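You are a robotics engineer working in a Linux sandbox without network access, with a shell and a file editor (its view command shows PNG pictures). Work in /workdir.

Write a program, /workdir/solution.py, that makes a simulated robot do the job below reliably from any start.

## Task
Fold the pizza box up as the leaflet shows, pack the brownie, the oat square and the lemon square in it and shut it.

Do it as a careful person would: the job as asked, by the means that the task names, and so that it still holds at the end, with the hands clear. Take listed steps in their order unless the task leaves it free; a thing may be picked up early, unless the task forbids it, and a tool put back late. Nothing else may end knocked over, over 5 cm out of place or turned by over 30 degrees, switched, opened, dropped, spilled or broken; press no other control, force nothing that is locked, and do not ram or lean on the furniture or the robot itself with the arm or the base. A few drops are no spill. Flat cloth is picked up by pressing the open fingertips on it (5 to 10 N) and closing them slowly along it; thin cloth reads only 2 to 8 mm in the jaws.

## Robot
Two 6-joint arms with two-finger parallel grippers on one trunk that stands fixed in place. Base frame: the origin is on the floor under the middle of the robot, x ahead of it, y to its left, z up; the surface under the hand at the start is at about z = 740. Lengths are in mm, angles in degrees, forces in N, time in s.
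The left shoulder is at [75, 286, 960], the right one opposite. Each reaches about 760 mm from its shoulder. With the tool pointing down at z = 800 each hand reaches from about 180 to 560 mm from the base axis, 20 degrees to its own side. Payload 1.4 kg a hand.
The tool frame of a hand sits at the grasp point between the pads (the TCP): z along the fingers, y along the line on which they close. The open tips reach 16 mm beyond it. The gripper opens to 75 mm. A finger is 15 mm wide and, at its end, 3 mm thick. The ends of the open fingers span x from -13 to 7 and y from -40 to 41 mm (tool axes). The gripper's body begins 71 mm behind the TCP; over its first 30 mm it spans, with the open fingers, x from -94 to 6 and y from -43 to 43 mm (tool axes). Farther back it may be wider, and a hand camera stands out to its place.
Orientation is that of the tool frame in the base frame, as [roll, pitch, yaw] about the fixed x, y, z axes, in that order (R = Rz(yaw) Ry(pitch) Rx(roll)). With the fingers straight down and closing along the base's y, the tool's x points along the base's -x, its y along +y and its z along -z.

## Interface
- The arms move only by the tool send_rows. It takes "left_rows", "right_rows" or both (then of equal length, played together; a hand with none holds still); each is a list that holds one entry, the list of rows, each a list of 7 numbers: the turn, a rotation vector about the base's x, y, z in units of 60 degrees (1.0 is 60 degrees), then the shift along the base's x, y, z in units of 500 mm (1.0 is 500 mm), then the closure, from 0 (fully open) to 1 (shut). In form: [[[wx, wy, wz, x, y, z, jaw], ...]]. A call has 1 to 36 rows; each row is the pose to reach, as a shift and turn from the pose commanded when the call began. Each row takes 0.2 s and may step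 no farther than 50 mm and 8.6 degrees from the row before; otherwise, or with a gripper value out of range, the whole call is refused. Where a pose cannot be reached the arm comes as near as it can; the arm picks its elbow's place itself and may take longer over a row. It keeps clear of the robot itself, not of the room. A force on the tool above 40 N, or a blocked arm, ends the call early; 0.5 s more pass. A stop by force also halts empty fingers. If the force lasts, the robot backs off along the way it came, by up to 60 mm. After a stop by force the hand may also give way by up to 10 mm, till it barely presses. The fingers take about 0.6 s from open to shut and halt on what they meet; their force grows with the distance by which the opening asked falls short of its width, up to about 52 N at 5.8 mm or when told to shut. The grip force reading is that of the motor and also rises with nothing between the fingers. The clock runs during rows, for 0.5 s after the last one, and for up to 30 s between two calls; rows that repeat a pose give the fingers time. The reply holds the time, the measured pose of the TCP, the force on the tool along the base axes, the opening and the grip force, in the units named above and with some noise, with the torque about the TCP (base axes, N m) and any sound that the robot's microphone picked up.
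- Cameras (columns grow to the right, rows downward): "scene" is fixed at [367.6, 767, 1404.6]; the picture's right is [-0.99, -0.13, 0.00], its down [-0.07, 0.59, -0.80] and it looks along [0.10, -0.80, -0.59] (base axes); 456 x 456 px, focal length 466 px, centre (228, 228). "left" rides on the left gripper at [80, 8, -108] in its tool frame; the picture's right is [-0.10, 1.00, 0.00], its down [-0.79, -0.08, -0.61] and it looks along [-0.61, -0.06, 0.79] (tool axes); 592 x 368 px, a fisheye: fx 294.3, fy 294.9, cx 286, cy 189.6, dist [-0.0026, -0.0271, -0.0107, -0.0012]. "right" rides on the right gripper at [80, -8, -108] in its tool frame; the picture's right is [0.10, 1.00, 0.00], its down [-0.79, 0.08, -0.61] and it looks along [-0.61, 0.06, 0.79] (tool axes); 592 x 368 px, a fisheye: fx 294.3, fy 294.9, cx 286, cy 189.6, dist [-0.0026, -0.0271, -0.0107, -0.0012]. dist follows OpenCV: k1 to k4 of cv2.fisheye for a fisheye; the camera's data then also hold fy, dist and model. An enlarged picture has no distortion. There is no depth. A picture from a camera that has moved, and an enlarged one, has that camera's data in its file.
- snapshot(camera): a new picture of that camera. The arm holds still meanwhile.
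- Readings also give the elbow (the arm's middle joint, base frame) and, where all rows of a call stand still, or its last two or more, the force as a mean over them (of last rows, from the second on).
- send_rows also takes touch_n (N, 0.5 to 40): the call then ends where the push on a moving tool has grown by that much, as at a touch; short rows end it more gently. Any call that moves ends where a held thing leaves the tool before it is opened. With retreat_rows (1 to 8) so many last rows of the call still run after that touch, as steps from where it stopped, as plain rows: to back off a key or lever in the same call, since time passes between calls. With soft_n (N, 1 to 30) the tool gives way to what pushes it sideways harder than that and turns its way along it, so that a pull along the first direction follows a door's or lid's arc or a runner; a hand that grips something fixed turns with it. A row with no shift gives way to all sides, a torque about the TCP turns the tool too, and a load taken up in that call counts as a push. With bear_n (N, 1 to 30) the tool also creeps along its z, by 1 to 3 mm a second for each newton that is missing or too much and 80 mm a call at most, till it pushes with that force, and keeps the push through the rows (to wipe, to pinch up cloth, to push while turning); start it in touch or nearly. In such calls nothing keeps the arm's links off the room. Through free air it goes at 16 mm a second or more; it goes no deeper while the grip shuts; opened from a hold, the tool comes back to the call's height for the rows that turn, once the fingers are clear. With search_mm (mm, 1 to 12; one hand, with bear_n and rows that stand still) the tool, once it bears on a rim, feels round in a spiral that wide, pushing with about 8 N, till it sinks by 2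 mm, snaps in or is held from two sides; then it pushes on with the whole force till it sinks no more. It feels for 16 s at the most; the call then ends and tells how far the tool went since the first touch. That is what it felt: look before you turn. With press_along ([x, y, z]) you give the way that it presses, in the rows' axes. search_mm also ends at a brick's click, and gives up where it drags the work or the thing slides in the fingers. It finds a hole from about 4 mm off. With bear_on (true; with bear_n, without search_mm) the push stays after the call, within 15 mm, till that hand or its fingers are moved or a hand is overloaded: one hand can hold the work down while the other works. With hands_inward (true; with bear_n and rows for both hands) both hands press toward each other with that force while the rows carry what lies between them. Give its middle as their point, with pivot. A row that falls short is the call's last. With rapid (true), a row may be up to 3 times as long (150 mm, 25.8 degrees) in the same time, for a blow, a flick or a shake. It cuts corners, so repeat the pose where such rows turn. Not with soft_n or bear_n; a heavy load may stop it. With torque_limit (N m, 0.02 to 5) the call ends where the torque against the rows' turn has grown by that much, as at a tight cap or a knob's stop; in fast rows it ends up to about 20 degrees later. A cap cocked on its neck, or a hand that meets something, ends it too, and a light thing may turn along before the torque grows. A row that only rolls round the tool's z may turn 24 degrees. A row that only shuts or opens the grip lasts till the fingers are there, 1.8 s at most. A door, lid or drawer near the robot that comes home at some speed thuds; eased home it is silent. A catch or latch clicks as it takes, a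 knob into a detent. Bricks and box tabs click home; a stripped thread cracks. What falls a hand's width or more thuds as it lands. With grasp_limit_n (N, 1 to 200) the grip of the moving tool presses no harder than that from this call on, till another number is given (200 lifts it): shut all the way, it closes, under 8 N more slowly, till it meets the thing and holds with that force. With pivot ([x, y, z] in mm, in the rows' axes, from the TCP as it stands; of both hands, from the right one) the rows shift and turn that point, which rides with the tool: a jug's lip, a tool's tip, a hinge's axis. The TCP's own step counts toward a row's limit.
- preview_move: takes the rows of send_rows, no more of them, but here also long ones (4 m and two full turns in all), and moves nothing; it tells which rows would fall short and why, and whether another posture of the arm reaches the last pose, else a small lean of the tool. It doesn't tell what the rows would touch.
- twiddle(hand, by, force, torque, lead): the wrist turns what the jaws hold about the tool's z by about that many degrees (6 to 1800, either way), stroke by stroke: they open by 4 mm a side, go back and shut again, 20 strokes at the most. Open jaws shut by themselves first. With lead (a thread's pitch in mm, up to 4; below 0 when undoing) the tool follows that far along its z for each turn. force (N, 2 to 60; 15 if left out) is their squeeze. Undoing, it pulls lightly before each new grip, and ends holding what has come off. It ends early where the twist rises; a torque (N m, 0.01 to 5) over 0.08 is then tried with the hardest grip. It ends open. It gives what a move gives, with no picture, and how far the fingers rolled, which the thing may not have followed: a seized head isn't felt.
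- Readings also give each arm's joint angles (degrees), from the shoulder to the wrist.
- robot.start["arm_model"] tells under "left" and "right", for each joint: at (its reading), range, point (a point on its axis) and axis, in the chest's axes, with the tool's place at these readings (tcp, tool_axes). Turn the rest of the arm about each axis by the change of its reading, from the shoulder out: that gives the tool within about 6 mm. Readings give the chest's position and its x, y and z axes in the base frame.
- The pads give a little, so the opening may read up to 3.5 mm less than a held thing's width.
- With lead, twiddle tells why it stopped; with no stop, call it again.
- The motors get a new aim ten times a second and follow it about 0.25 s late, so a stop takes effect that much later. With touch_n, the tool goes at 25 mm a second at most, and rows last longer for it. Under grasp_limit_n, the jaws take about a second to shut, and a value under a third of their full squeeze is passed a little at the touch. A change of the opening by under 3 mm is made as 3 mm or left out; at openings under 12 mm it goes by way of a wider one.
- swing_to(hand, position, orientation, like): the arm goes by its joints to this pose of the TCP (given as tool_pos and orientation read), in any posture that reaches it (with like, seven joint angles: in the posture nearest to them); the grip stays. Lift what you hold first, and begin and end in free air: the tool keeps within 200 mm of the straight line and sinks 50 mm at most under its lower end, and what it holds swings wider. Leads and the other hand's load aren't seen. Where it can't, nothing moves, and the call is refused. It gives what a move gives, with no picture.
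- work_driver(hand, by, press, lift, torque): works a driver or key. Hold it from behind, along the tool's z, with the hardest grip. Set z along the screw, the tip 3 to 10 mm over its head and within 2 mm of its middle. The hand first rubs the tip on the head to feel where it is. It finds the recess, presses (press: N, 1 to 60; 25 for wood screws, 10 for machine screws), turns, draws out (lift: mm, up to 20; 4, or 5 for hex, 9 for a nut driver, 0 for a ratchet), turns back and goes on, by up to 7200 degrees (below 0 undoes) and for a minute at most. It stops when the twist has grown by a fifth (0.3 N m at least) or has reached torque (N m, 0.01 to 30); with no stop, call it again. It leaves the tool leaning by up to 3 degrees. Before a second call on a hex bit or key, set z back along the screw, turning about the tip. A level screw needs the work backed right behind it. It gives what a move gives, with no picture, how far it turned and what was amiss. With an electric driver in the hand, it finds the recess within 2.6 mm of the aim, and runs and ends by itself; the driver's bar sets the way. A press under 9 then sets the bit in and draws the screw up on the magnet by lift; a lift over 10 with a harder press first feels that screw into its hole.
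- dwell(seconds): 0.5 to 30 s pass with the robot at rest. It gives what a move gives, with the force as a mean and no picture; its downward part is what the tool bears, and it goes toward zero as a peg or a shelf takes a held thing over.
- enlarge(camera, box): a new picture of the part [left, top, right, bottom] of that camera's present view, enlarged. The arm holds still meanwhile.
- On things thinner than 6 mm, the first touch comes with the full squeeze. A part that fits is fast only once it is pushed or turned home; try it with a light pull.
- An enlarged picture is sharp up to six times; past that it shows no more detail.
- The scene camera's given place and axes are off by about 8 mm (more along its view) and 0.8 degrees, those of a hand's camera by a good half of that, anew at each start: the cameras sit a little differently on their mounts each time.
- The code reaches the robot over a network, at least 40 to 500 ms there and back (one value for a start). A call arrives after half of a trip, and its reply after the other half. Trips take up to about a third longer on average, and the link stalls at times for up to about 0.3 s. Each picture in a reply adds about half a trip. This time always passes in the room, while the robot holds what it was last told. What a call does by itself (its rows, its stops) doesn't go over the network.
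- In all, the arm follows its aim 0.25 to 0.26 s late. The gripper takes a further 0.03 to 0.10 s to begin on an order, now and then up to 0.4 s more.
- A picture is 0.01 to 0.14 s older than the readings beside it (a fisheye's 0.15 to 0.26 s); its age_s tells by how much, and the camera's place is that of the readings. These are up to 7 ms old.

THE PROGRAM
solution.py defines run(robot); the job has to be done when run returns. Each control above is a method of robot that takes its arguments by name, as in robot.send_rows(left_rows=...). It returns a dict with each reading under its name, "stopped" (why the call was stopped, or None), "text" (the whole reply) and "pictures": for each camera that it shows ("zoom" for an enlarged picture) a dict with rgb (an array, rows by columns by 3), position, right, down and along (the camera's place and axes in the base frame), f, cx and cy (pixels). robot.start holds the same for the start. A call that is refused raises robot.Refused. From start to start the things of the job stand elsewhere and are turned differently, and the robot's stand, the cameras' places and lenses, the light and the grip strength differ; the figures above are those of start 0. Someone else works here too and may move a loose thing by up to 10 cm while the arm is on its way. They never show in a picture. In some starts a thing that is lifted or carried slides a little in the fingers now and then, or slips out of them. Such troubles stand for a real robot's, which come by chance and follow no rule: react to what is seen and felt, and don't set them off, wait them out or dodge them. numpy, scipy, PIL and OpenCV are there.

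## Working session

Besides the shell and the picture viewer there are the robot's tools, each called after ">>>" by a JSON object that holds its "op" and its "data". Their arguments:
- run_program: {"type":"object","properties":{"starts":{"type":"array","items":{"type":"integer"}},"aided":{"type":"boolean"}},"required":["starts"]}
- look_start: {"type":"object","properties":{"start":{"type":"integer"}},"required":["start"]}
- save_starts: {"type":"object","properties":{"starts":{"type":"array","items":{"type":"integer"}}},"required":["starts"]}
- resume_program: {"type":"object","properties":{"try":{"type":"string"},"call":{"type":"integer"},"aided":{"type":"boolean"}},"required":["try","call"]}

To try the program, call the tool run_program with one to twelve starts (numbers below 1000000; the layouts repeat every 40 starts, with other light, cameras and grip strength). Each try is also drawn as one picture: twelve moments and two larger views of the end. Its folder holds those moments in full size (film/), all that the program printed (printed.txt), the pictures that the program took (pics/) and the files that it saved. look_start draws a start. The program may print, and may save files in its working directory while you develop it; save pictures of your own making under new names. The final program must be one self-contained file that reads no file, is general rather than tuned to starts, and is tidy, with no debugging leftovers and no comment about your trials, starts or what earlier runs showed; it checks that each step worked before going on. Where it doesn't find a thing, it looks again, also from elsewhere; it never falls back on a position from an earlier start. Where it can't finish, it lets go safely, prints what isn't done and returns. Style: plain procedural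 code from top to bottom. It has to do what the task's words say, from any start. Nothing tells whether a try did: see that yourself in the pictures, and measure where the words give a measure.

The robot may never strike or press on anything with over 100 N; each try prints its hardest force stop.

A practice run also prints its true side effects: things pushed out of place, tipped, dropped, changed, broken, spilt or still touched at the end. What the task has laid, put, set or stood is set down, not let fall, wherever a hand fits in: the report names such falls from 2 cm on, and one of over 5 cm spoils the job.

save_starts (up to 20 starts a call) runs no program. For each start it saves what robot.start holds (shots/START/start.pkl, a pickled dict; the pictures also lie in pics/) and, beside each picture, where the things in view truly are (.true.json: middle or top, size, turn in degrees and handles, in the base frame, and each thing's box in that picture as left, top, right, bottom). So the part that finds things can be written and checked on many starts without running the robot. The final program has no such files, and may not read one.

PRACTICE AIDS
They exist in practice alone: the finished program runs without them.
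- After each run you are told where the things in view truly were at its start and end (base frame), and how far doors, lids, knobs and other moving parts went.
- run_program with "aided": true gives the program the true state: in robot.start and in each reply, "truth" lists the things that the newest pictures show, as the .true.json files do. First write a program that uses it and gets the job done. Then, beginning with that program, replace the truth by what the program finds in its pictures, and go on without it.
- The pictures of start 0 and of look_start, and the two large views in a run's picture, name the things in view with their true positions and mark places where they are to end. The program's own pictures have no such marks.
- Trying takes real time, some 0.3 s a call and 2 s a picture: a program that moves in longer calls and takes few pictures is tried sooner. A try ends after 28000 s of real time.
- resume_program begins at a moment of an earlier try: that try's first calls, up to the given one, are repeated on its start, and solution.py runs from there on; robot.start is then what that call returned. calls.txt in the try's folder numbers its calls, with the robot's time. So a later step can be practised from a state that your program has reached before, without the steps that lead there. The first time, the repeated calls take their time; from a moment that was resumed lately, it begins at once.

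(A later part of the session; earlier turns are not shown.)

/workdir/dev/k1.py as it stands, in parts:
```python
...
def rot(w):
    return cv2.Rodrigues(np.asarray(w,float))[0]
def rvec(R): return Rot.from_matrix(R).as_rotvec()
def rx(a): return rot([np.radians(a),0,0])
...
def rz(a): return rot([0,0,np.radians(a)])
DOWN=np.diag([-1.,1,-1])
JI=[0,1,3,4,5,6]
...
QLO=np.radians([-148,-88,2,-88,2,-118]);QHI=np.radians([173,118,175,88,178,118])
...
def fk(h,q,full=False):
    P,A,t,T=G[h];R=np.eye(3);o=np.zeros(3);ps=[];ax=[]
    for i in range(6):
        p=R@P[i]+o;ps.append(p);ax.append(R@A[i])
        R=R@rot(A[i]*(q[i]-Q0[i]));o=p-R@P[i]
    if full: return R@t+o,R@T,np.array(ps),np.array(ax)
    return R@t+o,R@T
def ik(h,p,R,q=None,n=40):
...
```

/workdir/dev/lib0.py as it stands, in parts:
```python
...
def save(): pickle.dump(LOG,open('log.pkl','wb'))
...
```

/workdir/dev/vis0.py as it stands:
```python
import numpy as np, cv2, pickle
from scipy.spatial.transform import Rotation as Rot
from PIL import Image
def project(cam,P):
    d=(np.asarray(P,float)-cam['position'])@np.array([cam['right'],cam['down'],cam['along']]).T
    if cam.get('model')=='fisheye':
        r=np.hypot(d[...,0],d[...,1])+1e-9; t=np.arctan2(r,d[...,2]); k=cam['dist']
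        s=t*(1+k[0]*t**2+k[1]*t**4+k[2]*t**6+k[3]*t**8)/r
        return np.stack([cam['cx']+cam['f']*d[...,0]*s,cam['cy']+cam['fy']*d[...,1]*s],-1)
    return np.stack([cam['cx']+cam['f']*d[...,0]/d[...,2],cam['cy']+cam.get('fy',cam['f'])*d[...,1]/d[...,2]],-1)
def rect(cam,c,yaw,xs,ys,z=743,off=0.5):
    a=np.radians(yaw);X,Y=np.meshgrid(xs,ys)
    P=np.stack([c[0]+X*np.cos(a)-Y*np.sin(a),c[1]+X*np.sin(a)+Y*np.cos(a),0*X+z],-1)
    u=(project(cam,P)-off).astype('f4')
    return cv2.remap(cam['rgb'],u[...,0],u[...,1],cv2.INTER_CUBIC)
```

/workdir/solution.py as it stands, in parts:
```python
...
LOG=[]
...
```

>>> {"op": "run_program", "data": {"starts": [34,35,13], "aided": true}}

```text
start 34: the program ran to its end; ended at 128 s after 91 calls; force stops 0; side effects: none; picture: runs/006_start34/film.png
truly, at the start (base frame, mm): pizza box middle [347.0, 99.0, 741.0], turned -90.0 degrees; brownie middle [446.0, -125.0, 761.0], turned 171.0 degrees; pizza box inside top [348.0, 99.0, 743.0], turned -90.0 degrees; oat square middle [426.0, -213.0, 761.0], turned 161.0 degrees; lemon square middle [407.0, -301.0, 761.0], turned 170.0 degrees; pizza box right front ear middle [239.0, -1.0, 741.0], turned to -0.0 degrees (shut 90.0, open 0.0); pizza box front wall middle [241.0, 99.0, 741.0], turned to -0.0 degrees (shut 90.0, open 0.0); pizza box wall top middle [215.0, 99.0, 741.0], turned to -0.0 degrees (shut 90.0, open 0.0); pizza box right side middle [347.0, -2.0, 741.0], turned to 0.0 degrees (shut 90.0, open 0.0); pizza box inner wall middle [188.0, 99.0, 741.0], turned to -0.0 degrees (shut 90.0, open 0.0); pizza box left front ear middle [239.0, 199.0, 741.0], turned to -0.0 degrees (shut 90.0, open 0.0); pizza box left side middle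 [347.0, 199.0, 741.0], turned to 0.0 degrees (shut 90.0, open 0.0); pizza box right back ear middle [451.0, -1.0, 741.0], turned to 0.0 degrees (shut 90.0, open 0.0); pizza box back wall middle [452.0, 99.0, 741.0], turned to -0.0 degrees (shut 90.0, open 0.0); serving board middle [426.0, -213.0, 746.0], turned 167.0 degrees; pizza box left back ear middle [451.0, 199.0, 741.0], turned to 0.0 degrees (shut 90.0, open 0.0)
truly, at the end (base frame, mm): pizza box middle [347.0, 99.0, 741.0], turned -90.0 degrees; brownie middle [446.0, -125.0, 761.0], turned 171.0 degrees; pizza box inside top [348.0, 99.0, 743.0], turned -90.0 degrees; oat square middle [426.0, -213.0, 761.0], turned 161.0 degrees; lemon square middle [407.0, -301.0, 761.0], turned 170.0 degrees; carbon cartridge middle [389.0, 345.0, 790.0], turned -90.0 degrees; pizza box left front ear middle [239.0, 199.0, 741.0], turned to -0.0 degrees (shut 90.0, open 0.0); seal ring middle [349.0, 493.0, 762.0], turned -90.0 degrees; pizza box left side middle [347.0, 199.0, 741.0], turned to 0.0 degrees (shut 90.0, open 0.0); mineral cartridge middle [474.0, 345.0, 790.0], turned -90.0 degrees; serving board middle [426.0, -213.0, 746.0], turned 167.0 degrees; pizza box front wall middle [241.0, 99.0, 741.0], turned to -0.0 degrees (shut 90.0, open 0.0); pizza box wall top middle [215.0, 99.0, 741.0], turned to -0.0 degrees (shut 90.0, open 0.0); pizza box inner wall middle [188.0, 99.0, 741.0], turned to -0.0 degrees (shut 90.0, open 0.0); pizza box left back ear middle [451.0, 199.0, 741.0], turned to 0.0 degrees (shut 90.0, open 0.0); seal ring middle [349.0, 585.0, 762.0], turned -90.0 degrees
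truly, parts that move: pizza box right front ear turns from 90 (shut) to 0 (open) degrees: -0 at the start, -0 to -0 on the way, -0 at the end; pizza box front wall turns from 90 (shut) to 0 (open) degrees: -0 at the start, -0 to -0 on the way, -0 at the end; pizza box wall top turns from 90 (shut) to 0 (open) degrees: -0 at the start, -0 to -0 on the way, -0 at the end; pizza box right side turns from 90 (shut) to 0 (open) degrees: 0 at the start, 0 to 0 on the way, 0 at the end; pizza box inner wall turns from 90 (shut) to 0 (open) degrees: -0 at the start, -0 to -0 on the way, -0 at the end; pizza box left front ear turns from 90 (shut) to 0 (open) degrees: -0 at the start, -0 to -0 on the way, -0 at the end; pizza box left side turns from 90 (shut) to 0 (open) degrees: 0 at the start, 0 to 0 on the way, 0 at the end; pizza box right back ear turns from 90 (shut) to 0 (open) degrees: 0 at the start, 0 to 0 on the way, 0 at the end
-0.4] [ 3.4 -2.4 -0.8] None 
left [-0.   1.  -4.6] [ 0.1  0.8 -0.2  0.1  0.5 -0.4] [ 3.2 -2.1 -1.2] None 
left [-0.7  0.9  1.7] [-0.2 -0.8  0.6 -0.3 -0.5 -0.5] [-2.4  2.6  0.8] None 
left [-1.6  0.5  1.7] [ 0.2 -0.7  0.7 -0.4  0.5  0.3] [-6.7  2.6 -1.8] None 
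left [-1.   0.  -4.7] [-0.   0.9 -0.3  0.2 -0.5 -0.3] [ 2.3 -1.2 -1. ] None 
left [-0.2 -0.3  3.4] [-0.3 -0.6  0.3 -0.1 -0.6  0.5] [-3.9  3.2 -0.9] None 
left [-0.9 -1.4 -2.9] [ 0.1  0.8 -0.5  0.2 -0.2  0.5] [ 2.5 -2.   0.1] None 
left [ 0.6  0.  -3.2] [-0.4  0.9 -0.4  0.2 -0.8 -0.7] [ 2.1 -2.  -1. ] None 
left [-2.7 -1.   2.8] [ 0.2 -0.7  0.3  0.4 -0.4  0.5] [-2.   1.7  1.1] None 
left [-1.  -0.7  1.5] [ 0.3 -0.6  0.6 -0.4 -0.  -0.2] [-2.5  1.6  0.9] None 
left [0.5 1.4 1.9] [-0.4 -0.6  0.4 -0.2 -0.7 -0.4] [-3.1  3.8 -0.4] None 
right [ 0.4 -5.   1.1] [-0.4 -0.6  0.7  0.3  0.2  0.6] [-1.3 -3.2  0.1] None 
right [-2.4  2.5  6.1] [ 0.3 -0.8 -0.3  0.8 -0.1 -0.2] [-0.9 -1.1  1. ] None 
right [ 3.1 -0.8  4.8] [-0.3 -0.9  0.5 -0.3  0.3  0.3] [-4.1 -4.2 -0.3] None 
right [-0.3 -1.5 -4.7] [-0.3  0.9 -0.6  0.7 -0.4  0.6] [ 0.7  3.6 -0.2] None 
right [-1.3 -1.5 -6.2] [ 0.1  1.  -0.3  0.4  0.3 -0.4] [ 0.8  3.8 -1.6] None 
right [3.1 3.6 3. ] [-0.3 -0.4 -0.2 -0.6 -0.3  0.4] [0.6 1.  1.1] None 
right [-2.5  0.2 -5.1] [ 0.2  0.9 -0.4  0.3 -0.4 -0.4] [ 1.4  1.5 -1.4] None 
right [-2.5 -1.6 -5.6] [ 0.3  0.3  0.8 -0.5  0.5 -0.5] [-0.9 -0.7 -1.8] None 
right [ 0.6 -0.9  3.6] [-0.3 -0.6  0.2  0.2 -0.5 -0.3] [-0.6 -4.6  0.2] None 
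right [-0.8  0.7 -5.2] [ 0.4  1.  -0.6  0.5  0.7 -0.3] [ 2.6  2.7 -1.1] None 
right [-0.6  0.8  3.5] [ 0.2 -1.4  1.6 -1.2  0.4  0.3] [-4.6 -1.6  0.9] None 
right [-0.6 -1.3 -5. ] [-0.2  0.9 -0.1  0.1 -0.5 -0.4] [ 2.2  2.9 -0.9] None 
right [ 1.  -1.4  4. ] [-0.3 -0.8  0.8 -0.5 -0.4  0.1] [-2.  -3.8  0. ] None 
right [ 2.3 -0.5  5. ] [-0.3 -1.   0.6 -0.4 -0.   0.2] [-0.8 -2.2  0.4] None 
right [ 0.4  0.2 -0.8] [ 0.2  0.2 -0.4  0.3  0.7  0.2] [1.6 1.5 0.5] None 
right [ 0.  -1.6 -5.5] [-0.3  1.  -0.6  0.7 -0.4  0.5] [ 4.3  3.4 -0.6] None 
right [ 2.1 -1.9  2.6] [-0.3 -0.9  0.9 -0.6  0.3 -0.3] [-2.5 -3.6  0.3] None 
right [-1.9 -1.1 -8.4] [ 0.2  1.4 -0.9  0.9  0.3 -0.6] [ 1.8  3.1 -1.6] None 
right [-2.6 -3.2 -9.7] [-0.1  1.2  0.5 -0.2 -0.3 -0.5] [-0.4 -0.8 -2. ] None 
right [-0.1 -2.4 -6.6] [-0.3  1.1 -0.3  0.4 -0.4  0.1] [ 1.8  1.6 -0.1] None 
right [1.1 1.  3.5] [-0.2 -0.4 -0.3  0.2 -0.3  0.6] [-0.1  0.2  1.2] None 
right [-1.6 -0.8 -6.2] [ 0.1  1.2 -0.7  0.7  0.1 -0.6] [ 1.9  3.2 -1.1] None

start 35: the program ran to its end; ended at 125 s after 91 calls; force stops 0; side effects: none; picture: runs/006_start35/film.png
truly, at the start (base frame, mm): pizza box middle [308.0, 80.0, 741.0], turned -92.0 degrees; brownie middle [305.0, -133.0, 761.0], turned -139.0 degrees; pizza box inside top [310.0, 79.0, 743.0], turned -92.0 degrees; oat square middle [360.0, -205.0, 761.0], turned -149.0 degrees; lemon square middle [415.0, -276.0, 761.0], turned -140.0 degrees; pizza box right side middle [305.0, -21.0, 741.0], turned to -0.0 degrees (shut 90.0, open 0.0); pizza box right front ear middle [198.0, -17.0, 741.0], turned to -0.0 degrees (shut 90.0, open 0.0); pizza box front wall middle [203.0, 83.0, 741.0], turned to -0.0 degrees (shut 90.0, open 0.0); pizza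 box wall top middle [176.0, 83.0, 741.0], turned to -0.0 degrees (shut 90.0, open 0.0); serving board middle [360.0, -205.0, 746.0], turned -143.0 degrees; pizza box inner wall middle [150.0, 84.0, 741.0], turned to 0.0 degrees (shut 90.0, open 0.0); pizza box right back ear middle [410.0, -23.0, 741.0], turned to 0.0 degrees (shut 90.0, open 0.0); pizza box back wall middle [414.0, 77.0, 741.0], turned to -0.0 degrees (shut 90.0, open 0.0); pizza box left side middle [311.0, 180.0, 741.0], turned to -0.0 degrees (shut 90.0, open 0.0); pizza box left front ear middle [204.0, 183.0, 741.0], turned to -0.0 degrees (shut 90.0, open 0.0); pizza box left back ear middle [416.0, 176.0, 741.0], turned to 0.0 degrees (shut 90.0, open 0.0)
truly, at the end (base frame, mm): pizza box middle [308.0, 80.0, 741.0], turned -92.0 degrees; brownie middle [305.0, -133.0, 761.0], turned -139.0 degrees; pizza box inside top [310.0, 79.0, 743.0], turned -92.0 degrees; oat square middle [360.0, -205.0, 761.0], turned -149.0 degrees; lemon square middle [415.0, -276.0, 761.0], turned -140.0 degrees; carbon cartridge middle [289.0, 345.0, 790.0], turned -90.0 degrees; mineral cartridge middle [374.0, 345.0, 790.0], turned -90.0 degrees; seal ring middle [249.0, 493.0, 762.0], turned -90.0 degrees; sediment cartridge middle [459.0, 345.0, 790.0], turned -90.0 degrees; serving board middle [360.0, -205.0, 746.0], turned -143.0 degrees; pizza box left front ear middle [204.0, 183.0, 741.0], turned to -0.0 degrees (shut 90.0, open 0.0); pizza box left side middle [311.0, 180.0, 741.0], turned to -0.0 degrees (shut 90.0, open 0.0); blue tray middle [314.0, -538.0, 755.0], turned -90.0 degrees; pizza box left back ear middle [416.0, 176.0, 741.0], turned to 0.0 degrees (shut 90.0, open 0.0); seal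 board middle [249.0, 585.0, 750.0], turned -90.0 degrees; gooseneck spout middle [550.0, 345.0, 841.0], turned -90.0 degrees
truly, parts that move: pizza box right side turns from 90 (shut) to 0 (open) degrees: -0 at the start, -0 to -0 on the way, -0 at the end; pizza box right front ear turns from 90 (shut) to 0 (open) degrees: -0 at the start, -0 to -0 on the way, -0 at the end; pizza box front wall turns from 90 (shut) to 0 (open) degrees: -0 at the start, -0 to -0 on the way, -0 at the end; pizza box wall top turns from 90 (shut) to 0 (open) degrees: -0 at the start, -0 to -0 on the way, -0 at the end; pizza box inner wall turns from 90 (shut) to 0 (open) degrees: 0 at the start, 0 to 0 on the way, 0 at the end; pizza box right back ear turns from 90 (shut) to 0 (open) degrees: 0 at the start, 0 to 0 on the way, 0 at the end; pizza box back wall turns from 90 (shut) to 0 (open) degrees: -0 at the start, -0 to -0 on the way, -0 at the end; pizza box left side turns from 90 (shut) to 0 (open) degrees: -0 at the start, -0 to -0 on the way, -0 at the end
0.2 -0.2 -0. ] [ 2.5 -1.9  0.5] None 
left [-1.6  0.4 -4.5] [ 0.4  0.8 -0.5  0.8  0.8 -0.3] [ 2.4 -2.7 -0.6] None 
left [-0.4  0.4  0.8] [-0.2 -0.8  0.9 -0.7 -0.2 -0.2] [-1.7  2.7 -0.6] None 
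left [-4.5  3.6 -6.6] [ 0.3  0.1  1.4 -0.4  0.7  0.2] [ 0.1 -0.3 -1. ] None 
left [-0.8  0.4 -2.4] [-0.1  0.8 -0.9  1.3 -0.4 -0.4] [ 2.4 -0.4 -0.6] None 
left [1.1 0.7 4.6] [-0.3 -0.8  0.2 -0.  -0.3  0.1] [-4.2  4.2 -0.1] None 
left [-1.1 -2.   0.7] [ 0.3  0.7 -1.   1.1 -0.1  0.4] [ 1.4 -2.2  0.5] None 
left [ 0.7 -3.2  3.8] [ 0.1  0.2 -1.3  1.2 -0.4 -0.2] [ 0.4 -0.4  1.5] None 
left [-4.1 -0.7  1.1] [ 0.3 -0.4  0.1  0.7 -0.6  0.5] [-1.8  1.4  0.3] None 
left [ 1.6 -0.6  0.6] [ 0.1 -0.5  0.5 -0.8  0.4 -0.6] [-3.2  2.4  0.5] None 
left [0.1 0.1 3.4] [-0.2 -1.1  0.8 -0.6 -0.5 -0.4] [-2.8  3.6 -0.1] None 
right [ 1.2 -7.9  1. ] [-0.6 -1.1  1.3  0.2  0.2  0.3] [-0.3 -1.6  0.2] None 
right [-1.1  3.5  5.8] [ 0.2 -0.6 -0.5  0.7 -0.4 -0.4] [-1.  -0.5  0.9] None 
right [ 1.  -0.6  4.5] [-0.3 -1.4  1.6 -1.  -0.5  0.3] [-3.  -5.5 -0.2] None 
right [ 0.9 -0.9 -7.4] [-0.1  1.2 -0.3  0.1  0.3  0.6] [ 3.1  3.3 -0.5] None 
right [-0.5  0.4 -2.9] [-0.2  0.8 -0.7  0.6 -0.5  0.6] [ 1.4  4.5 -0.2] None 
right [-1.9 -1.5 -5.4] [ 0.3  0.9 -0.3  0.4  0.4 -0.5] [ 1.1  2.1 -1.3] None 
right [0.4 1.8 2.5] [-0.2 -0.5  0.1 -0.3 -0.4  0.6] [0.3 0.6 0.3] None 
right [-2.  -0.7 -4.5] [ 0.1  0.9 -0.4  0.3 -0.3 -0.4] [1.4 1.5 1.3] None 
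right [-3.6 -3.5 -7.8] [ 0.2  0.5  1.1 -0.6  0.4 -0.4] [ 0.2 -0.3 -2. ] None 
right [-2.4 -2.3  4. ] [-0.  -1.1  0.8  0.2 -0.4 -0.1] [-0.9 -3.5 -0.2] None 
right [-0.9 -0.5 -2.9] [ 0.3  0.5 -0.4  0.8  0.6 -0.1] [1.6 2.9 0. ] None 
right [-2.4 -1.7  5.3] [ 0.1 -1.8  1.6 -0.5  0.7  0.5] [-4.2 -1.4  0.1] None 
right [ 1.  -3.4 -3.3] [-0.6  0.5  0.1  0.1 -0.6 -1. ] [ 2.   1.9 -0.9] None 
right [0.1 0.3 4.2] [-0.1 -1.   1.1 -0.9 -0.3  0.6] [-2.9 -3.4  0.4] None 
right [ -1.5  -4.2 -10. ] [-0.2  0.6  1.  -0.9 -0.4 -0.3] [-0.9 -1.5 -1.6] None 
right [ 1.8 -0.5  3.2] [-0.2 -0.8  0.5 -0.4  0.2  0.5] [-2.  -3.4 -1. ] None 
right [ 0.5  0.6 -2.2] [ 0.2  0.4 -0.4  0.1  0.7  0.7] [ 2.2  1.6 -0.8] None 
right [ 0.  -0.9  1.5] [-0.2 -0.7  0.6 -0.5 -0.3 -0.5] [-0.3 -2.9  0.3] None 
right [-3.9 -2.6 -7.6] [0.2 0.6 0.4 0.4 0.3 0.6] [-1.3  0.  -2.2] None 
right [ 2.9 -2.6  1.9] [-0.4 -0.8  0.7 -0.5  0.2 -0.6] [-0.2 -4.2 -0.6] None 
right [-2.2 -1.1 -7.4] [ 0.4  1.2 -0.5  0.7  0.6 -0.3] [ 1.2  2.8 -0.8] None 
right [-2.1 -3.2 -8.7] [-0.2  1.   0.6 -0.6 -0.5 -0.7] [ 0.2 -0.2 -1.8] None

start 13: the program ran to its end; ended at 127 s after 91 calls; force stops 0; side effects: none; picture: runs/006_start13/film.png
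truly, at the start (base frame, mm): pizza box middle [309.0, 126.0, 741.0], turned -96.0 degrees; brownie middle [392.0, -90.0, 761.0], turned 91.0 degrees; pizza box inside top [310.0, 126.0, 743.0], turned -96.0 degrees; oat square middle [302.0, -86.0, 761.0], turned 81.0 degrees; lemon square middle [212.0, -82.0, 761.0], turned 90.0 degrees; serving board middle [302.0, -86.0, 746.0], turned 87.0 degrees; pizza box right side middle [299.0, 27.0, 741.0], turned to -0.0 degrees (shut 90.0, open 0.0); pizza box front wall middle [204.0, 137.0, 741.0], turned to -0.0 degrees (shut 90.0, open 0.0); pizza box wall top middle [177.0, 139.0, 741.0], turned to -0.0 degrees (shut 90.0, open 0.0); pizza box right front ear middle [192.0, 37.0, 741.0], turned to -0.0 degrees (shut 90.0, open 0.0); pizza box right back ear middle [403.0, 16.0, 741.0], turned to 0.0 degrees (shut 90.0, open 0.0); pizza box inner wall middle [151.0, 142.0, 741.0], turned to 0.0 degrees (shut 90.0, open 0.0); pizza box left side middle [319.0, 226.0, 741.0], turned to -0.0 degrees (shut 90.0, open 0.0); pizza box left front ear middle [212.0, 236.0, 741.0], turned to -0.0 degrees (shut 90.0, open 0.0); pizza box back wall middle [413.0, 116.0, 741.0], turned to -0.0 degrees (shut 90.0, open 0.0); pizza box right lid wing middle [507.0, 16.0, 741.0], turned to 0.0 degrees (shut 90.0, open 0.0)
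truly, at the end (base frame, mm): pizza box middle [309.0, 126.0, 741.0], turned -96.0 degrees; brownie middle [392.0, -90.0, 761.0], turned 91.0 degrees; pizza box inside top [310.0, 126.0, 743.0], turned -96.0 degrees; oat square middle [302.0, -86.0, 761.0], turned 81.0 degrees; lemon square middle [212.0, -82.0, 761.0], turned 90.0 degrees; carbon cartridge middle [289.0, 445.0, 790.0], turned -90.0 degrees; mineral cartridge middle [374.0, 445.0, 790.0], turned -90.0 degrees; pizza box left front ear middle [212.0, 236.0, 741.0], turned to -0.0 degrees (shut 90.0, open 0.0); blue tray middle [314.0, -438.0, 755.0], turned -90.0 degrees; pizza box left side middle [319.0, 226.0, 741.0], turned to -0.0 degrees (shut 90.0, open 0.0); sediment cartridge middle [459.0, 445.0, 790.0], turned -90.0 degrees; pizza box front wall middle [204.0, 137.0, 741.0], turned to -0.0 degrees (shut 90.0, open 0.0); pizza box wall top middle [177.0, 139.0, 741.0], turned to -0.0 degrees (shut 90.0, open 0.0); pizza box left back ear middle [423.0, 215.0, 741.0], turned to 0.0 degrees (shut 90.0, open 0.0); pizza box inner wall middle [151.0, 142.0, 741.0], turned to 0.0 degrees (shut 90.0, open 0.0); serving board middle [302.0, -86.0, 746.0], turned 87.0 degrees
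truly, parts that move: pizza box right side turns from 90 (shut) to 0 (open) degrees: -0 at the start, -0 to -0 on the way, -0 at the end; pizza box front wall turns from 90 (shut) to 0 (open) degrees: -0 at the start, -0 to -0 on the way, -0 at the end; pizza box wall top turns from 90 (shut) to 0 (open) degrees: -0 at the start, -0 to -0 on the way, -0 at the end; pizza box right front ear turns from 90 (shut) to 0 (open) degrees: -0 at the start, -0 to -0 on the way, -0 at the end; pizza box right back ear turns from 90 (shut) to 0 (open) degrees: 0 at the start, 0 to 0 on the way, 0 at the end; pizza box inner wall turns from 90 (shut) to 0 (open) degrees: 0 at the start, 0 to 0 on the way, 0 at the end; pizza box left side turns from 90 (shut) to 0 (open) degrees: -0 at the start, -0 to -0 on the way, -0 at the end; pizza box left front ear turns from 90 (shut) to 0 (open) degrees: -0 at the start, -0 to -0 on the way, -0 at the end
.3 -0.3] [ 2.7 -1.2 -0.3] None 
left [ 2.  -0.2 -4. ] [ 0.1  1.2 -0.9  0.4  0.5 -0.5] [ 2.9 -1.6 -0.5] None 
left [-0.5  1.5  2.1] [-0.4 -0.8  0.6 -0.2 -0.5 -0.6] [-1.9  2.1 -0.4] None 
left [-1.5  0.3  0.8] [ 0.3 -0.6  0.6 -0.4  0.7  0.6] [-3.5  1.  -0.4] None 
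left [-0.9 -1.3 -3.1] [ 0.2  0.8 -0.6  0.5 -0.2 -0.1] [ 3.6 -0.1 -0.9] None 
left [0.1 0.4 3.3] [-0.3 -0.8  0.5 -0.2 -0.4  0.4] [-3.3  2.8 -1.3] None 
left [-0.8 -3.7 -1.9] [ 0.4  0.6 -0.2 -0.2 -0.2  0.4] [ 1.2 -2.1 -0.1] None 
left [-0.4  2.7  0. ] [-0.7 -0.2  0.2  0.2 -0.8 -0.6] [ 2.8 -0.8 -0.5] None 
left [-4.4 -2.   2.3] [ 0.6 -0.7  0.1  0.7 -0.5  0.4] [-1.6  0.7  1.5] None 
left [-2.1 -0.7  2.7] [ 0.6 -1.1  1.  -0.3  0.4 -0.1] [-1.9  1.2 -0.2] None 
left [-0.1  1.   2.3] [-0.3 -0.6  0.3 -0.1 -0.5 -0.3] [-1.3  2.  -0.1] None 
right [-0.2 -2.8  2.6] [-0.1 -0.4 -0.   0.8  0.5  0.8] [-0.7 -2.8 -0.5] None 
right [-2.9  2.3  7.2] [ 0.4 -1.  -0.1  0.8 -0.3 -0.3] [-0.7 -0.3  1.6] None 
right [4.  1.5 4.7] [-0.2  0.3 -1.6  1.   0.4  0.4] [-1.6 -5.6 -1.7] None 
right [ 0.1 -1.  -5.4] [-0.2  0.8 -0.  -0.1 -0.2  0.5] [ 0.8  2.6 -0.7] None 
right [-2.2 -1.7 -5.9] [ 0.3  0.9 -0.3  0.4  0.4 -0.5] [ 1.   2.6 -0.5] None 
right [0.8 0.2 2.6] [-0.2 -0.6  0.3 -0.4 -0.2  0.7] [-1.5 -3.  -0.5] None 
right [-1.5 -0.9 -5.6] [ 0.   1.2 -0.8  0.7 -0.4 -0.7] [ 1.4  2.7 -0.7] None 
right [ -2.5  -2.  -11. ] [ 0.3  1.4  0.2 -0.2  0.6 -0.6] [ 0.   0.7 -1.9] None 
right [1.4 0.5 4.8] [-0.3 -0.8  0.4 -0.3 -0.4 -0.4] [-0.5 -5.9 -0.9] None 
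right [-2.9 -0.5 -6.1] [ 0.4  1.  -0.3  0.4  0.2 -0.5] [ 1.6  2.7 -0.7] None 
right [-1.  -0.7  4.3] [ 0.2 -1.   0.5  0.2  0.7  0.2] [-5.  -2.   0.9] None 
right [ 0.3  1.3 -4.3] [-0.1  1.1 -0.7 -0.  -0.5 -0.6] [ 1.7  2.1 -0.9] None 
right [2.8 1.3 7.4] [-0.2 -0.2 -1.4  0.7  0.1  0.6] [3.2 3.3 0.4] None 
right [ 3.1 -1.5 -0.6] [-0.4  0.1 -0.  -0.1 -0.2 -0.5] [-0.4 -0.6  1.3] None 
right [ 3.2 -2.3  4.5] [-0.4 -1.3  1.3 -0.5  0.4  0.5] [-2.  -5.2 -0.6] None 
right [-2.2 -3.2 -5.6] [ 0.1  0.7 -0.3  1.   0.8  0.2] [ 4.3  3.9 -0.3] None 
right [ 0.9 -0.9 -3.5] [-0.3  0.7 -0.5  0.4 -0.5  0.3] [ 4.   4.4 -0.1] None 
right [ 3.  -1.2  5.5] [-0.3 -1.   0.2  0.1  0.4 -0.4] [-1.7 -3.3  0.3] None 
right [-2.9 -2.3 -6. ] [ 0.1  0.7 -0.1  0.7  0.1 -0.7] [1.8 3.  0.1] None 
right [ -1.2  -4.3 -10.8] [-0.3  1.1  0.7 -0.5 -0.5 -0.5] [-0.3 -0.4 -0.2] None 
right [ 0.1 -1.6  1.2] [-0.2  0.3 -0.8  1.1 -0.2  0.5] [ 0.  -1.9  1.3] None 
right [1.2 1.6 3.8] [-0.3 -0.6  0.1 -0.4 -0.4  0.5] [ 0.6 -1.5  0.8] None
```

```bash
cd /workdir; cat > dev/flatfit.py <<'E'
import sys; sys.path.insert(0,'/workdir/dev')
from k1 import *
from vis0 import project
from scipy.ndimage import map_coordinates
from scipy.optimize import least_squares
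from PIL import Image
HALF=[(0,318.5),(54.8,318.5),(66.4,280.4),(71.9,280.4),(72,273),(109.7,258.1),(109.8,176.7),(102.6,162.3),(94.8,150),(86.9,141.1),(79,135.9),(72,134.2),(72,128.4),(75.5,128.4),(75.5,80),(78.7,80),(78.7,131.9),(110.5,131.9),(120,112.4),(120,78.25),(121.9,78.25),(121.9,-78.25),(119.9,-78.25),(119.8,-117.2),(109.6,-136.9),(78.6,-136.9),(78.6,-80),(76.3,-80),(76.3,-128.2),(72.4,-128.2),(69.6,-178.4),(58.5,-178.4),(56.8,-181.7),(25.4,-181.7),(24,-178.4),(0,-178.4)]
SLOT=[(23.1,-72.1),(23.1,-76.6),(59.5,-76.6),(59.5,-72.1),(23.1,-72.1)]
def samples(step=5):
    P=[];N=[];I=[]
    k=0
    for poly in(HALF,SLOT):
        for a,b in zip(poly[:-1],poly[1:]):
            a=np.array(a);b=np.array(b);L=np.linalg.norm(b-a);k+=1
            if L<8: continue
            n=np.array([-(b-a)[1],(b-a)[0]])/L
            m=max(1,int((L-4)/step))
            for t in (np.arange(m)+.5)/m:
                p=a+(b-a)*(2+t*(L-4))/L
                for s in(1,-1): P.append([p[0]*s,p[1],0]);N.append([n[0]*s,n[1],0]);I.append(k)
    return np.array(P),np.array(N),np.array(I)
P0,N0,I0=samples()
def camof(c,p,R): return {**c,'position':p,'right':R[:,0],'down':R[:,1],'along':R[:,2]}
def camR(c): 
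    U,_,V=np.linalg.svd(np.array([c['right'],c['down'],c['along']]).T);return U@V
def fit(c,Bp,BR,show=None):
    img=np.log(cv2.GaussianBlur(c['rgb'].astype('f4'),(0,0),.7)+12)
    chro=img[...,0]-img[...,1]; red=img[...,0]
    dark=cv2.dilate((cv2.erode(((chro<.07)&(chro>-.05)&(c['rgb'].max(2)<125)).astype('u1'),np.ones((5,5)))),np.ones((13,13)))
    P=P0@BR.T+Bp;N=N0@BR.T
    p=c['position'].copy();R=camR(c)
    for rng,sc in((26,6),(20,4),(12,2),(6,1),(3,.5),(2,.3),(2,.3)):
        cc=camof(c,p,R);u=project(cc,P)-.5;T=np.cross(N,[0,0,1]);t=project(cc,P+T*.1)-.5-u;n=np.stack([t[:,1],-t[:,0]],1);n/=np.linalg.norm(n,axis=1)[:,None]
        n*=np.sign(((project(cc,P+N*.1)-.5-u)*n).sum(1))[:,None]
        s=np.arange(-rng-1,rng+1.01,.25);U=u[:,None]+n[:,None]*s[None,:,None]
        f=red if rng<5 else chro*2.5
        v=map_coordinates(f,[U[...,1],U[...,0]],order=1,mode='nearest')
        if rng<5: v=np.exp(v);v/=v[:,:8].mean(1,keepdims=True)
        g=v[:,:-8]-v[:,8:];k=g.argmax(1);gm=g.max(1);d=s[4:-4][k]
        kk=np.clip(k,1,g.shape[1]-2);a,b,e=[g[np.arange(len(k)),kk+j] for j in(-1,0,1)];d=d+np.clip(.25*.5*(a-e)/(a-2*b+e-1e-9),-.2,.2)
        m=u+n*d[:,None];mi=np.round(m).astype(int)
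        ok=(gm>.15)&(k>0)&(k<g.shape[1]-1)&(m[:,0]>3)&(m[:,0]<588)&(m[:,1]>3)&(m[:,1]<364)&(np.hypot(u[:,0]-286,u[:,1]-190)<285)&((P-p)@R[:,2]>20)
        ok[ok]&=dark[mi[ok,1],mi[ok,0]]==0
        if rng>5: ok&=~np.isin(I0,[14,16,26,28,36,38])
        p0=c['position'];R0=camR(c)
        def res(x):
            return np.r_[((project(camof(c,p0+x[:3],rot(x[3:]/200)@R0),P[ok])-.5-m[ok])*n[ok]).sum(1),x*.05]
        x=least_squares(res,np.r_[p-p0,200*rvec(R@R0.T)],loss='cauchy',f_scale=sc);r=x.fun[:-6]
        p=p0+x.x[:3];R=rot(x.x[3:]/200)@R0
    if show:
        im=cv2.resize(c['rgb'],None,fx=2,fy=2)
        for a,o in zip(project(camof(c,p,R),P),ok): cv2.circle(im,(int(a[0]*2),int(a[1]*2)),1,(0,0,255) if o else (255,0,0),-1)
        Image.fromarray(im).save(show)
    return p,R,ok,r,m,n
if __name__=='__main__':
    out=[]
    for run in sys.argv[1:]:
        L=pickle.load(open(f'/workdir/runs/{run}/log.pkl','rb'))
        for i,(t,r,S) in enumerate(L):
            if t!='snap': last=r; continue
            h=list(r['pictures'])[0];c=r['pictures'][h]
            b=[t for t in r['truth'] if t['name']=='pizza box'][0]
            Bp=np.array([*b['centre'][:2],743]);BR=rz(b['yaw'])
            p,R,ok,res,m,n=fit(c,Bp,BR)
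            if i%8==1: print(run,h,i,p-c['position'],np.degrees(rvec(R@camR(c).T)),ok.sum(),round(np.median(abs(res)),2))
            out.append(dict(run=run,h=h,c=c,p=p,R=R,ok=ok,res=res,m=m,n=n,last=last,Bp=Bp,BR=BR,cmd=S[h]))
    pickle.dump(out,open('/workdir/tmp/flat.pkl','wb'))
    print(np.sort([round(np.median(abs(o['res'])),2) for o in out])[-12:]*100)
E
python3 dev/flatfit.py 006_start34 006_start35 006_start13
```

```text
006_start34 right 49 [  3.  -11.9  -6.9] [-1.2  0.4  2.2] 170 0.11
006_start34 right 57 [ 9.5 -3.5 -5.7] [-1.2  1.6  0.6] 226 0.19
006_start34 right 65 [ 0.2 -8.5 -8.2] [-1.   0.4  1.7] 215 0.14
006_start34 right 73 [ 8.6 -6.9 -5.7] [-0.7  1.5  0.7] 216 0.1
006_start34 right 81 [  4.8 -10.9  -7.9] [-0.4  0.5  1.5] 197 0.17
006_start34 right 89 [ 1.6 -9.7 -7.7] [-1.1  1.   1.5] 227 0.16
006_start35 right 49 [-4.8 -0.3 -5.8] [-1.3 -1.9  1.9] 173 0.11
006_start35 right 57 [-6.2  0.5 -5.9] [-0.4 -1.7  2.4] 133 0.14
006_start35 right 65 [-5.8 -0.  -5.3] [-0.9 -0.6  2.1] 219 0.16
006_start35 right 73 [ 2.7 -0.2 -3.6] [ 0.2 -2.   1.8] 164 0.2
006_start35 right 81 [-4.7  2.8 -5.2] [-0.2  0.2  1.9] 172 0.12
006_start35 right 89 [-8.1  1.6 -5.3] [ 0.3 -1.7  2.4] 227 0.17
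006_start13 right 49 [-18.9  10.3  -2.8] [ 2.3 -3.5  0.6] 173 0.12
006_start13 right 57 [-9.7  6.4 -6.8] [ 4.1 -2.5  0.7] 206 0.17
006_start13 right 65 [-24.   13.2   3.8] [ 2.9 -3.3  1.2] 208 0.15
006_start13 right 73 [-18.1  11.5  -1.3] [ 2.7 -2.6  0.7] 162 0.14
006_start13 right 81 [-16.6   6.1  -9.2] [ 3.4 -3.   0.9] 251 0.11
006_start13 right 89 [-12.2   4.9  -6.7] [ 3.6 -1.7  0.6] 205 0.13
[19. 19. 19. 19. 20. 20. 20. 20. 20. 21. 21. 43.]
```

```bash
cd /workdir; cat > tmp/cal.py <<'E'
import sys; sys.path.insert(0,'/workdir/dev')
from flatfit import *
np.set_printoptions(precision=2,suppress=True,linewidth=170)
D=pickle.load(open('/workdir/tmp/flat.pkl','rb'))
def grav(h,q):
    t,T,ps,ax=fk(h,q,True)
    pts=[(1,1.24,(ps[1]+ps[2])/2),(2,.85,(ps[2]+ps[3])/2),(3,.46,(ps[3]+ps[4])/2),(4,.35,ps[5]),(5,.7,t+T@[-40,0,-85])]
    return np.array([sum(ax[j]@np.cross((c-ps[j])/1000,[0,0,-9.81*m]) for l,m,c in pts if l>=j) for j in range(6)])
groups={}
for o in D:
    h=o['h'];l=o['last'];o['q']=np.radians(l[h+'_joint angles'])[JI]
    o['tp']=np.array(l[h+'_tool_pos']);o['tR']=Rot.from_euler('xyz',l[h+'_orientation'],degrees=True).as_matrix()
    p,R=fk(h,o['q']);o['fkerr']=np.r_[o['tp']-p,np.degrees(rvec(o['tR']@R.T))]
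    o['cp']=o['tR'].T@(o['c']['position']-o['tp']);o['cR']=o['tR'].T@camR(o['c'])
    o['tau']=grav(h,o['q']);qc,_=ik(h,o['cmd']['p'],o['cmd']['R'],o['q']);o['lag']=np.degrees(qc-o['q'])
    o['q']=ik(h,o['tp'],o['tR'],o['q'])[0]
    groups.setdefault((o['run'],h),[]).append(o)
print('fk vs reading',np.mean([o['fkerr'] for o in D],0),np.std([o['fkerr'] for o in D],0))
print(D[0]['cp'],D[0]['cR'].T.ravel().round(4).tolist(),D[30]['cp'])
def resid(o,x):
    h=o['h'];dq=np.radians(x[:6]+x[6:12]*o['tau']+x[12:18]*np.tanh(o['lag']/.15)+x[30:36]*np.tanh(o['tau']/.05))
    p,R=fk(h,o['q']+dq);cp=p+R@(o['cp']+x[18:21]);cR=R@rot(np.radians(x[21:24]))@o['cR']
    W=rot(np.radians(x[27:30]));cp=W@(cp-o['Bp'])+o['Bp']+x[24:27];cR=W@cR
    dR=o['R']@cR.T
    tip=p+R@[0,0,16]
    return np.r_[dR@(tip-cp)+o['p']-tip,np.degrees(rvec(dR))]
if __name__=='__main__':
  for name,pri in (('off',[3]*6+[1e-4]*12+[5]*3+[.6]*3+[.4]*3+[.01,.01,.3]+[1e-4]*6),('off+flex',[3]*6+[1]*6+[1e-4]*6+[5]*3+[.6]*3+[.4]*3+[.01,.01,.3]+[1e-4]*6),('all',[3]*6+[1]*12+[5]*3+[.6]*3+[.4]*3+[.01,.01,.3]+[1]*6)):
    print(name)
    for k,g in groups.items():
        f=lambda x:np.r_[np.concatenate([resid(o,x)/[.3,.3,.3,.1,.1,.1] for o in g]),x/pri]
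        x=least_squares(f,np.zeros(36),loss='soft_l1').x
        print(k,'rms',np.sqrt(np.mean([resid(o,x)**2 for o in g],0)))
        if name=='all': print('   off',x[:6],'flex',x[6:12],'\n   lash',x[12:18],'glash',x[30:36],'cam',x[18:24])
E
python3 tmp/cal.py
```

```text
fk vs reading [-0.03  0.02 -0.01 -0.    0.    0.  ] [0.23 0.21 0.23 0.05 0.05 0.05]
[  80.08    7.34 -107.97] [-0.0951, 0.9955, -0.0001, -0.7876, -0.0753, -0.6116, -0.6088, -0.0581, 0.7912] [  79.62   -7.64 -108.23]
off
('006_start34', 'left') rms [1.19 1.28 0.99 0.16 0.22 0.25]
('006_start34', 'right') rms [0.84 1.46 1.86 0.14 0.15 0.37]
('006_start35', 'left') rms [1.09 1.26 0.9  0.17 0.23 0.24]
('006_start35', 'right') rms [1.   1.3  1.16 0.18 0.14 0.27]
('006_start13', 'left') rms [1.02 1.17 0.77 0.15 0.2  0.22]
('006_start13', 'right') rms [3.81 8.36 9.14 4.16 1.34 1.4 ]
off+flex
('006_start34', 'left') rms [0.95 1.27 1.02 0.16 0.13 0.24]
('006_start34', 'right') rms [0.83 1.41 1.9  0.16 0.12 0.37]
('006_start35', 'left') rms [0.95 1.26 0.87 0.16 0.15 0.24]
('006_start35', 'right') rms [0.84 1.18 1.2  0.15 0.09 0.27]
('006_start13', 'left') rms [0.82 1.07 0.69 0.13 0.13 0.21]
('006_start13', 'right') rms [3.69 8.43 9.24 4.16 1.3  1.38]
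all
('006_start34', 'left') rms [0.75 0.92 0.92 0.16 0.1  0.18]
   off [-0.03  0.05 -0.2  -0.85  0.97 -0.78] flex [ 0.   -0.02  0.24 -0.05 -0.45  0.  ] 
   lash [-0.2  -0.06 -0.06 -0.06 -0.11 -0.14] glash [ 0.    0.01 -0.02  0.13  0.03  0.06] cam [ 2.01  0.81 -4.53  0.16  0.28 -0.03]
('006_start34', 'right') rms [0.59 0.91 1.94 0.19 0.07 0.26]
   off [-0.91  0.57 -0.25 -0.35 -0.75 -1.6 ] flex [ 0.    0.01  0.19 -0.15 -0.11  0.03] 
   lash [-0.19 -0.   -0.   -0.01 -0.07 -0.06] glash [ 0.    0.06 -0.03  0.54  0.04  0.83] cam [-1.02 -1.84  0.3  -0.3  -0.01 -0.05]
('006_start35', 'left') rms [0.78 0.93 0.76 0.15 0.14 0.16]
   off [-0.03 -0.21 -0.01 -0.52  0.36 -0.45] flex [-0.   -0.    0.22 -0.2   0.28  0.02] 
   lash [-0.17 -0.04 -0.11 -0.11 -0.01 -0.09] glash [-0.   -0.02 -0.    0.18 -0.03  0.39] cam [-1.56 -2.74 -0.03 -0.33 -0.06  0.11]
('006_start35', 'right') rms [0.64 0.94 1.1  0.15 0.08 0.14]
   off [ 0.74  0.06 -0.81 -1.08  1.08 -2.68] flex [ 0.    0.    0.23  0.09 -0.02  0.02] 
   lash [-0.18 -0.02  0.01  0.03 -0.02 -0.08] glash [-0.    0.01 -0.09  0.23  0.14  0.37] cam [ 2.85  0.03  0.35 -0.34  0.3  -0.08]
('006_start13', 'left') rms [0.67 0.73 0.61 0.13 0.1  0.14]
   off [ 0.79 -0.97  0.72 -2.26  1.84  1.26] flex [ 0.    0.03  0.21 -0.03  0.29  0.01] 
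   lash [-0.18 -0.05 -0.08 -0.07 -0.   -0.08] glash [ 0.   -0.1   0.08  0.13  0.01  0.09] cam [-2.11  4.17  8.01 -0.14  0.14 -0.16]
('006_start13', 'right') rms [3.41 8.31 9.05 4.18 1.28 1.37]
   off [ 2.22 -0.22 -0.46 -5.43  0.09 -1.88] flex [-0.   -0.01  0.29 -0.04  0.28  0.02] 
   lash [-0.18 -0.05 -0.09 -0.05 -0.02 -0.07] glash [-0.   -0.02 -0.05  0.21  0.13  0.35] cam [ 8.49 -0.33 -2.22  0.53  0.14 -0.06]
```

```bash
cd /workdir
cat > dev/k2.py <<'E'
HANDS=('left','right')
S={};LOG=[];OUT=[]
FRIC=np.radians([.3,.85,.55,.3,.45,.45])
def say(*a): OUT.append(' '.join(str(x) for x in a))
def save():
    pickle.dump(LOG,open('log.pkl','wb'));open('out.txt','w').write('\n'.join(OUT)+'\n')
    pickle.dump({k:v for k,v in S.items() if k!='robot'},open('state.pkl','wb'))
def grav(h,q):
    t,T,ps,ax=fk(h,q,True)
    pts=[(1,1.24,(ps[1]+ps[2])/2),(2,.85,(ps[2]+ps[3])/2),(3,.46,(ps[3]+ps[4])/2),(4,.35,ps[5]),(5,.7,t+T@[-40,0,-85])]
    return np.array([sum(ax[j]@np.cross((c-ps[j])/1000,[0,0,-9.81*m]) for l,m,c in pts if l>=j) for j in range(6)])
def dq(h,q):
    x=S['cal'][h];tau=grav(h,q)
    return np.radians(x[0]+x[1]*tau+x[2]*np.tanh(tau/.05))
def readq(r,h):
    return ik(h,np.array(r[h+'_tool_pos']),Rot.from_euler('xyz',r[h+'_orientation'],degrees=True).as_matrix(),np.radians(r[h+'_joint angles'])[JI])[0]
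def true(h):
    q=readq(S['last'],h);return fk(h,q+dq(h,q))
def init(robot):
    S['robot']=robot;S['last']=robot.start
    for h in HANDS:
        q=readq(robot.start,h)
        S[h]=dict(q=q,j=float(np.clip(1-robot.start[h+'_gripper_width']/75,0,1)),goal=true(h),qg=q,ff=np.zeros(6))
def keep(r,tag):
    if 'left_tool_pos' in r: S['last']=r
    LOG.append((tag,r,{h:dict(S[h]) for h in HANDS}));return r
def path(h,way,step,astep):
    p,R=S[h]['goal'];j=S[h]['j'];out=[]
    for p1,R1,j1 in way:
        p1=p if p1 is None else np.array(p1,float);R1=R if R1 is None else R1;j1=j if j1 is None else j1
        w=rvec(R1@R.T);n=max(1,int(np.ceil(max(np.linalg.norm(p1-p)/step,np.degrees(np.linalg.norm(w))/astep))))
        out+=[(p+(p1-p)*k/n,rot(w*k/n)@R,j1) for k in range(1,n+1)]
        p,R,j=p1,R1,j1
    return out
def play(rows,**kw):
    # rows: hand -> list of (q,jaw)
    n=max(len(v) for v in rows.values())
    for a in range(0,n,36):
        arg={}
        for h,v in rows.items():
            p0,R0=fk(h,S[h]['q']);rr=[]
            for k in range(a,min(n,a+36)):
                q,j=v[min(k,len(v)-1)];p,R=fk(h,q)
                rr.append([*(np.degrees(rvec(R@R0.T))/60),*((p-p0)/500),j])
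            arg[h+'_rows']=[rr];S[h]['q']=q;S[h]['j']=j
        r=keep(S['robot'].send_rows(**arg,**kw),'move')
        extra=r['text'].split('chest axes')[1][55:].strip()
        if r['stopped'] or extra: say('!!',r['stopped'],extra)
        lines=[l for l in r['text'].split('\n') if not l.startswith(('left_','right_','chest','time','left joints','right joints'))]
        if lines: say('!!!',lines)
    return r
def go(left=None,right=None,step=30,astep=6.5,hold=0,ff=1,**kw):
    rows={}
    for h,way in(('left',left),('right',right)):
        if way is None: continue
        if isinstance(way,tuple): way=[way]
        rows[h]=[];s=S[h]
        for p,R,j in path(h,way,step,astep):
            q,e=ik(h,p,R,s['qg']+dq(h,s['qg']))
            if e>.5: say('UNREACHABLE',h,p,round(e,1),np.degrees(q))
            q=q-dq(h,q)
            s['ff']=np.clip(s['ff']+3*(q-s['qg']),-FRIC,FRIC)*ff
            s['qg']=q;s['goal']=(p,R);rows[h].append((np.clip(q+s['ff'],QLO+.02,QHI-.02),j))
        rows[h]+=rows[h][-1:]*hold
    return play(rows,**kw)
def snap(c): return keep(S['robot'].snapshot(camera=c),'snap')
def zoom(c,box): return keep(S['robot'].enlarge(camera=c,box=[int(b) for b in box]),'zoom')
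def zoom_at(P,mm):
    cam=S['scene'];d=np.array(P)-cam['position'];z=d@cam['along']
    u=np.array([cam['cx']+cam['f']*(d@cam['right'])/z,cam['cy']+cam['f']*(d@cam['down'])/z]);r=cam['f']*mm/2/z
    u=np.clip(u,r,456-r)
    return zoom('scene',[u[0]-r,u[1]-r,u[0]+r,u[1]+r])
def truth():
    return {t['name'].replace('pizza box ',''):t for t in LOG[-1][1]['truth']}
def angles():
    T=truth();b=T.get('pizza box',{})
    return f"{b.get('centre')} {b.get('yaw')} t{b.get('tilt')} "+' '.join(''.join(w[0] for w in n.split())+f"={t['now']:.0f}" for n,t in sorted(T.items()) if 'now' in t and abs(t['now'])>.5)
def rep(tag,h,off=(0,0,0)):
    p,R=true(h);g,GR=S[h]['goal'];r=S['last']
    say(len(LOG),tag,h[0],'goal',toB(g+GR@off),'at',toB(p+R@off),'F',S['BR'].T@r[h+'_force'],'w',r[h+'_gripper_width'],'|',angles())
def toB(p): return S['BR'].T@(p-S['Bp'])
def B(x,y,z): return S['Bp']+S['BR']@[x,y,z]
def setbox():
    b=truth()['pizza box'] if LOG else [t for t in S['robot'].start['truth'] if t['name']=='pizza box'][0]
    S['Bp']=np.array([*b['centre'][:2],740.]);S['BR']=rz(b['yaw'])
CAL34={'left':np.array([[-0.03,0.05,-0.2,-0.85,0.97,-0.78],[0,-0.02,0.24,-0.05,-0.45,0],[0,0.01,-0.02,0.13,0.03,0.06]]),
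 'right':np.array([[-0.91,0.57,-0.25,-0.35,-0.75,-1.6],[0,0.01,0.19,-0.15,-0.11,0.03],[0,0.06,-0.03,0.54,0.04,0.83]])}
def pose(tip,R,off,j): return (np.array(tip)-R@off,R,j)
E
cat dev/k1.py dev/k2.py > solution.py; cat >> solution.py <<'E'
def run(robot):
    S['cal']=CAL34;init(robot);setbox();S['scene']=robot.start['pictures']['scene']
    try: main()
    finally: save()
def main():
    robot=S['robot']
    say(robot.preview_move(left_rows=[[[0,0,0,1,0,0,0]]])['text'])
    tip=np.array([0,0,16.])
    RR=rx(25)@rz(20)@DOWN
    go(left=([330,300,900],DOWN,0),right=pose(B(30,0,120),RR,tip,1))
    go(right=pose(B(30,0,20),RR,tip,1));rep('above','right',tip)
    for z in(10,5,0,-5,-10,-20,-30):
        go(right=pose(B(30,0,z),RR,tip,1),hold=2);rep('press','right',tip)
    RL=rx(-40)@DOWN;j=.4;f=np.array([0,75*(1-j)/2,16])
    go(left=[pose(B(-135,0,60),RL,f,j),pose(B(-135,0,15),RL,f,j)]);rep('above','left',f)
    for z in(8,4,0,-4,-8):
        go(left=pose(B(-135,0,z),RL,f,j),hold=2);rep('down','left',f)
    snap('left');zoom_at(B(-110,0,10),200)
    for x in(-125,-120,-115,-110,-105,-100):
        go(left=pose(B(x,0,-8),RL,f,j),hold=2);rep('in','left',f)
    zoom('left',[250,60,450,260]);zoom_at(B(-110,0,10),200)
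    for z in(0,5,10,15,20,25):
        go(left=pose(B(-100,0,z),RL,f,j),hold=2);rep('up','left',f)
    zoom('left',[250,60,450,260]);zoom_at(B(-110,0,10),200)
E
```

```text
(no output)
```

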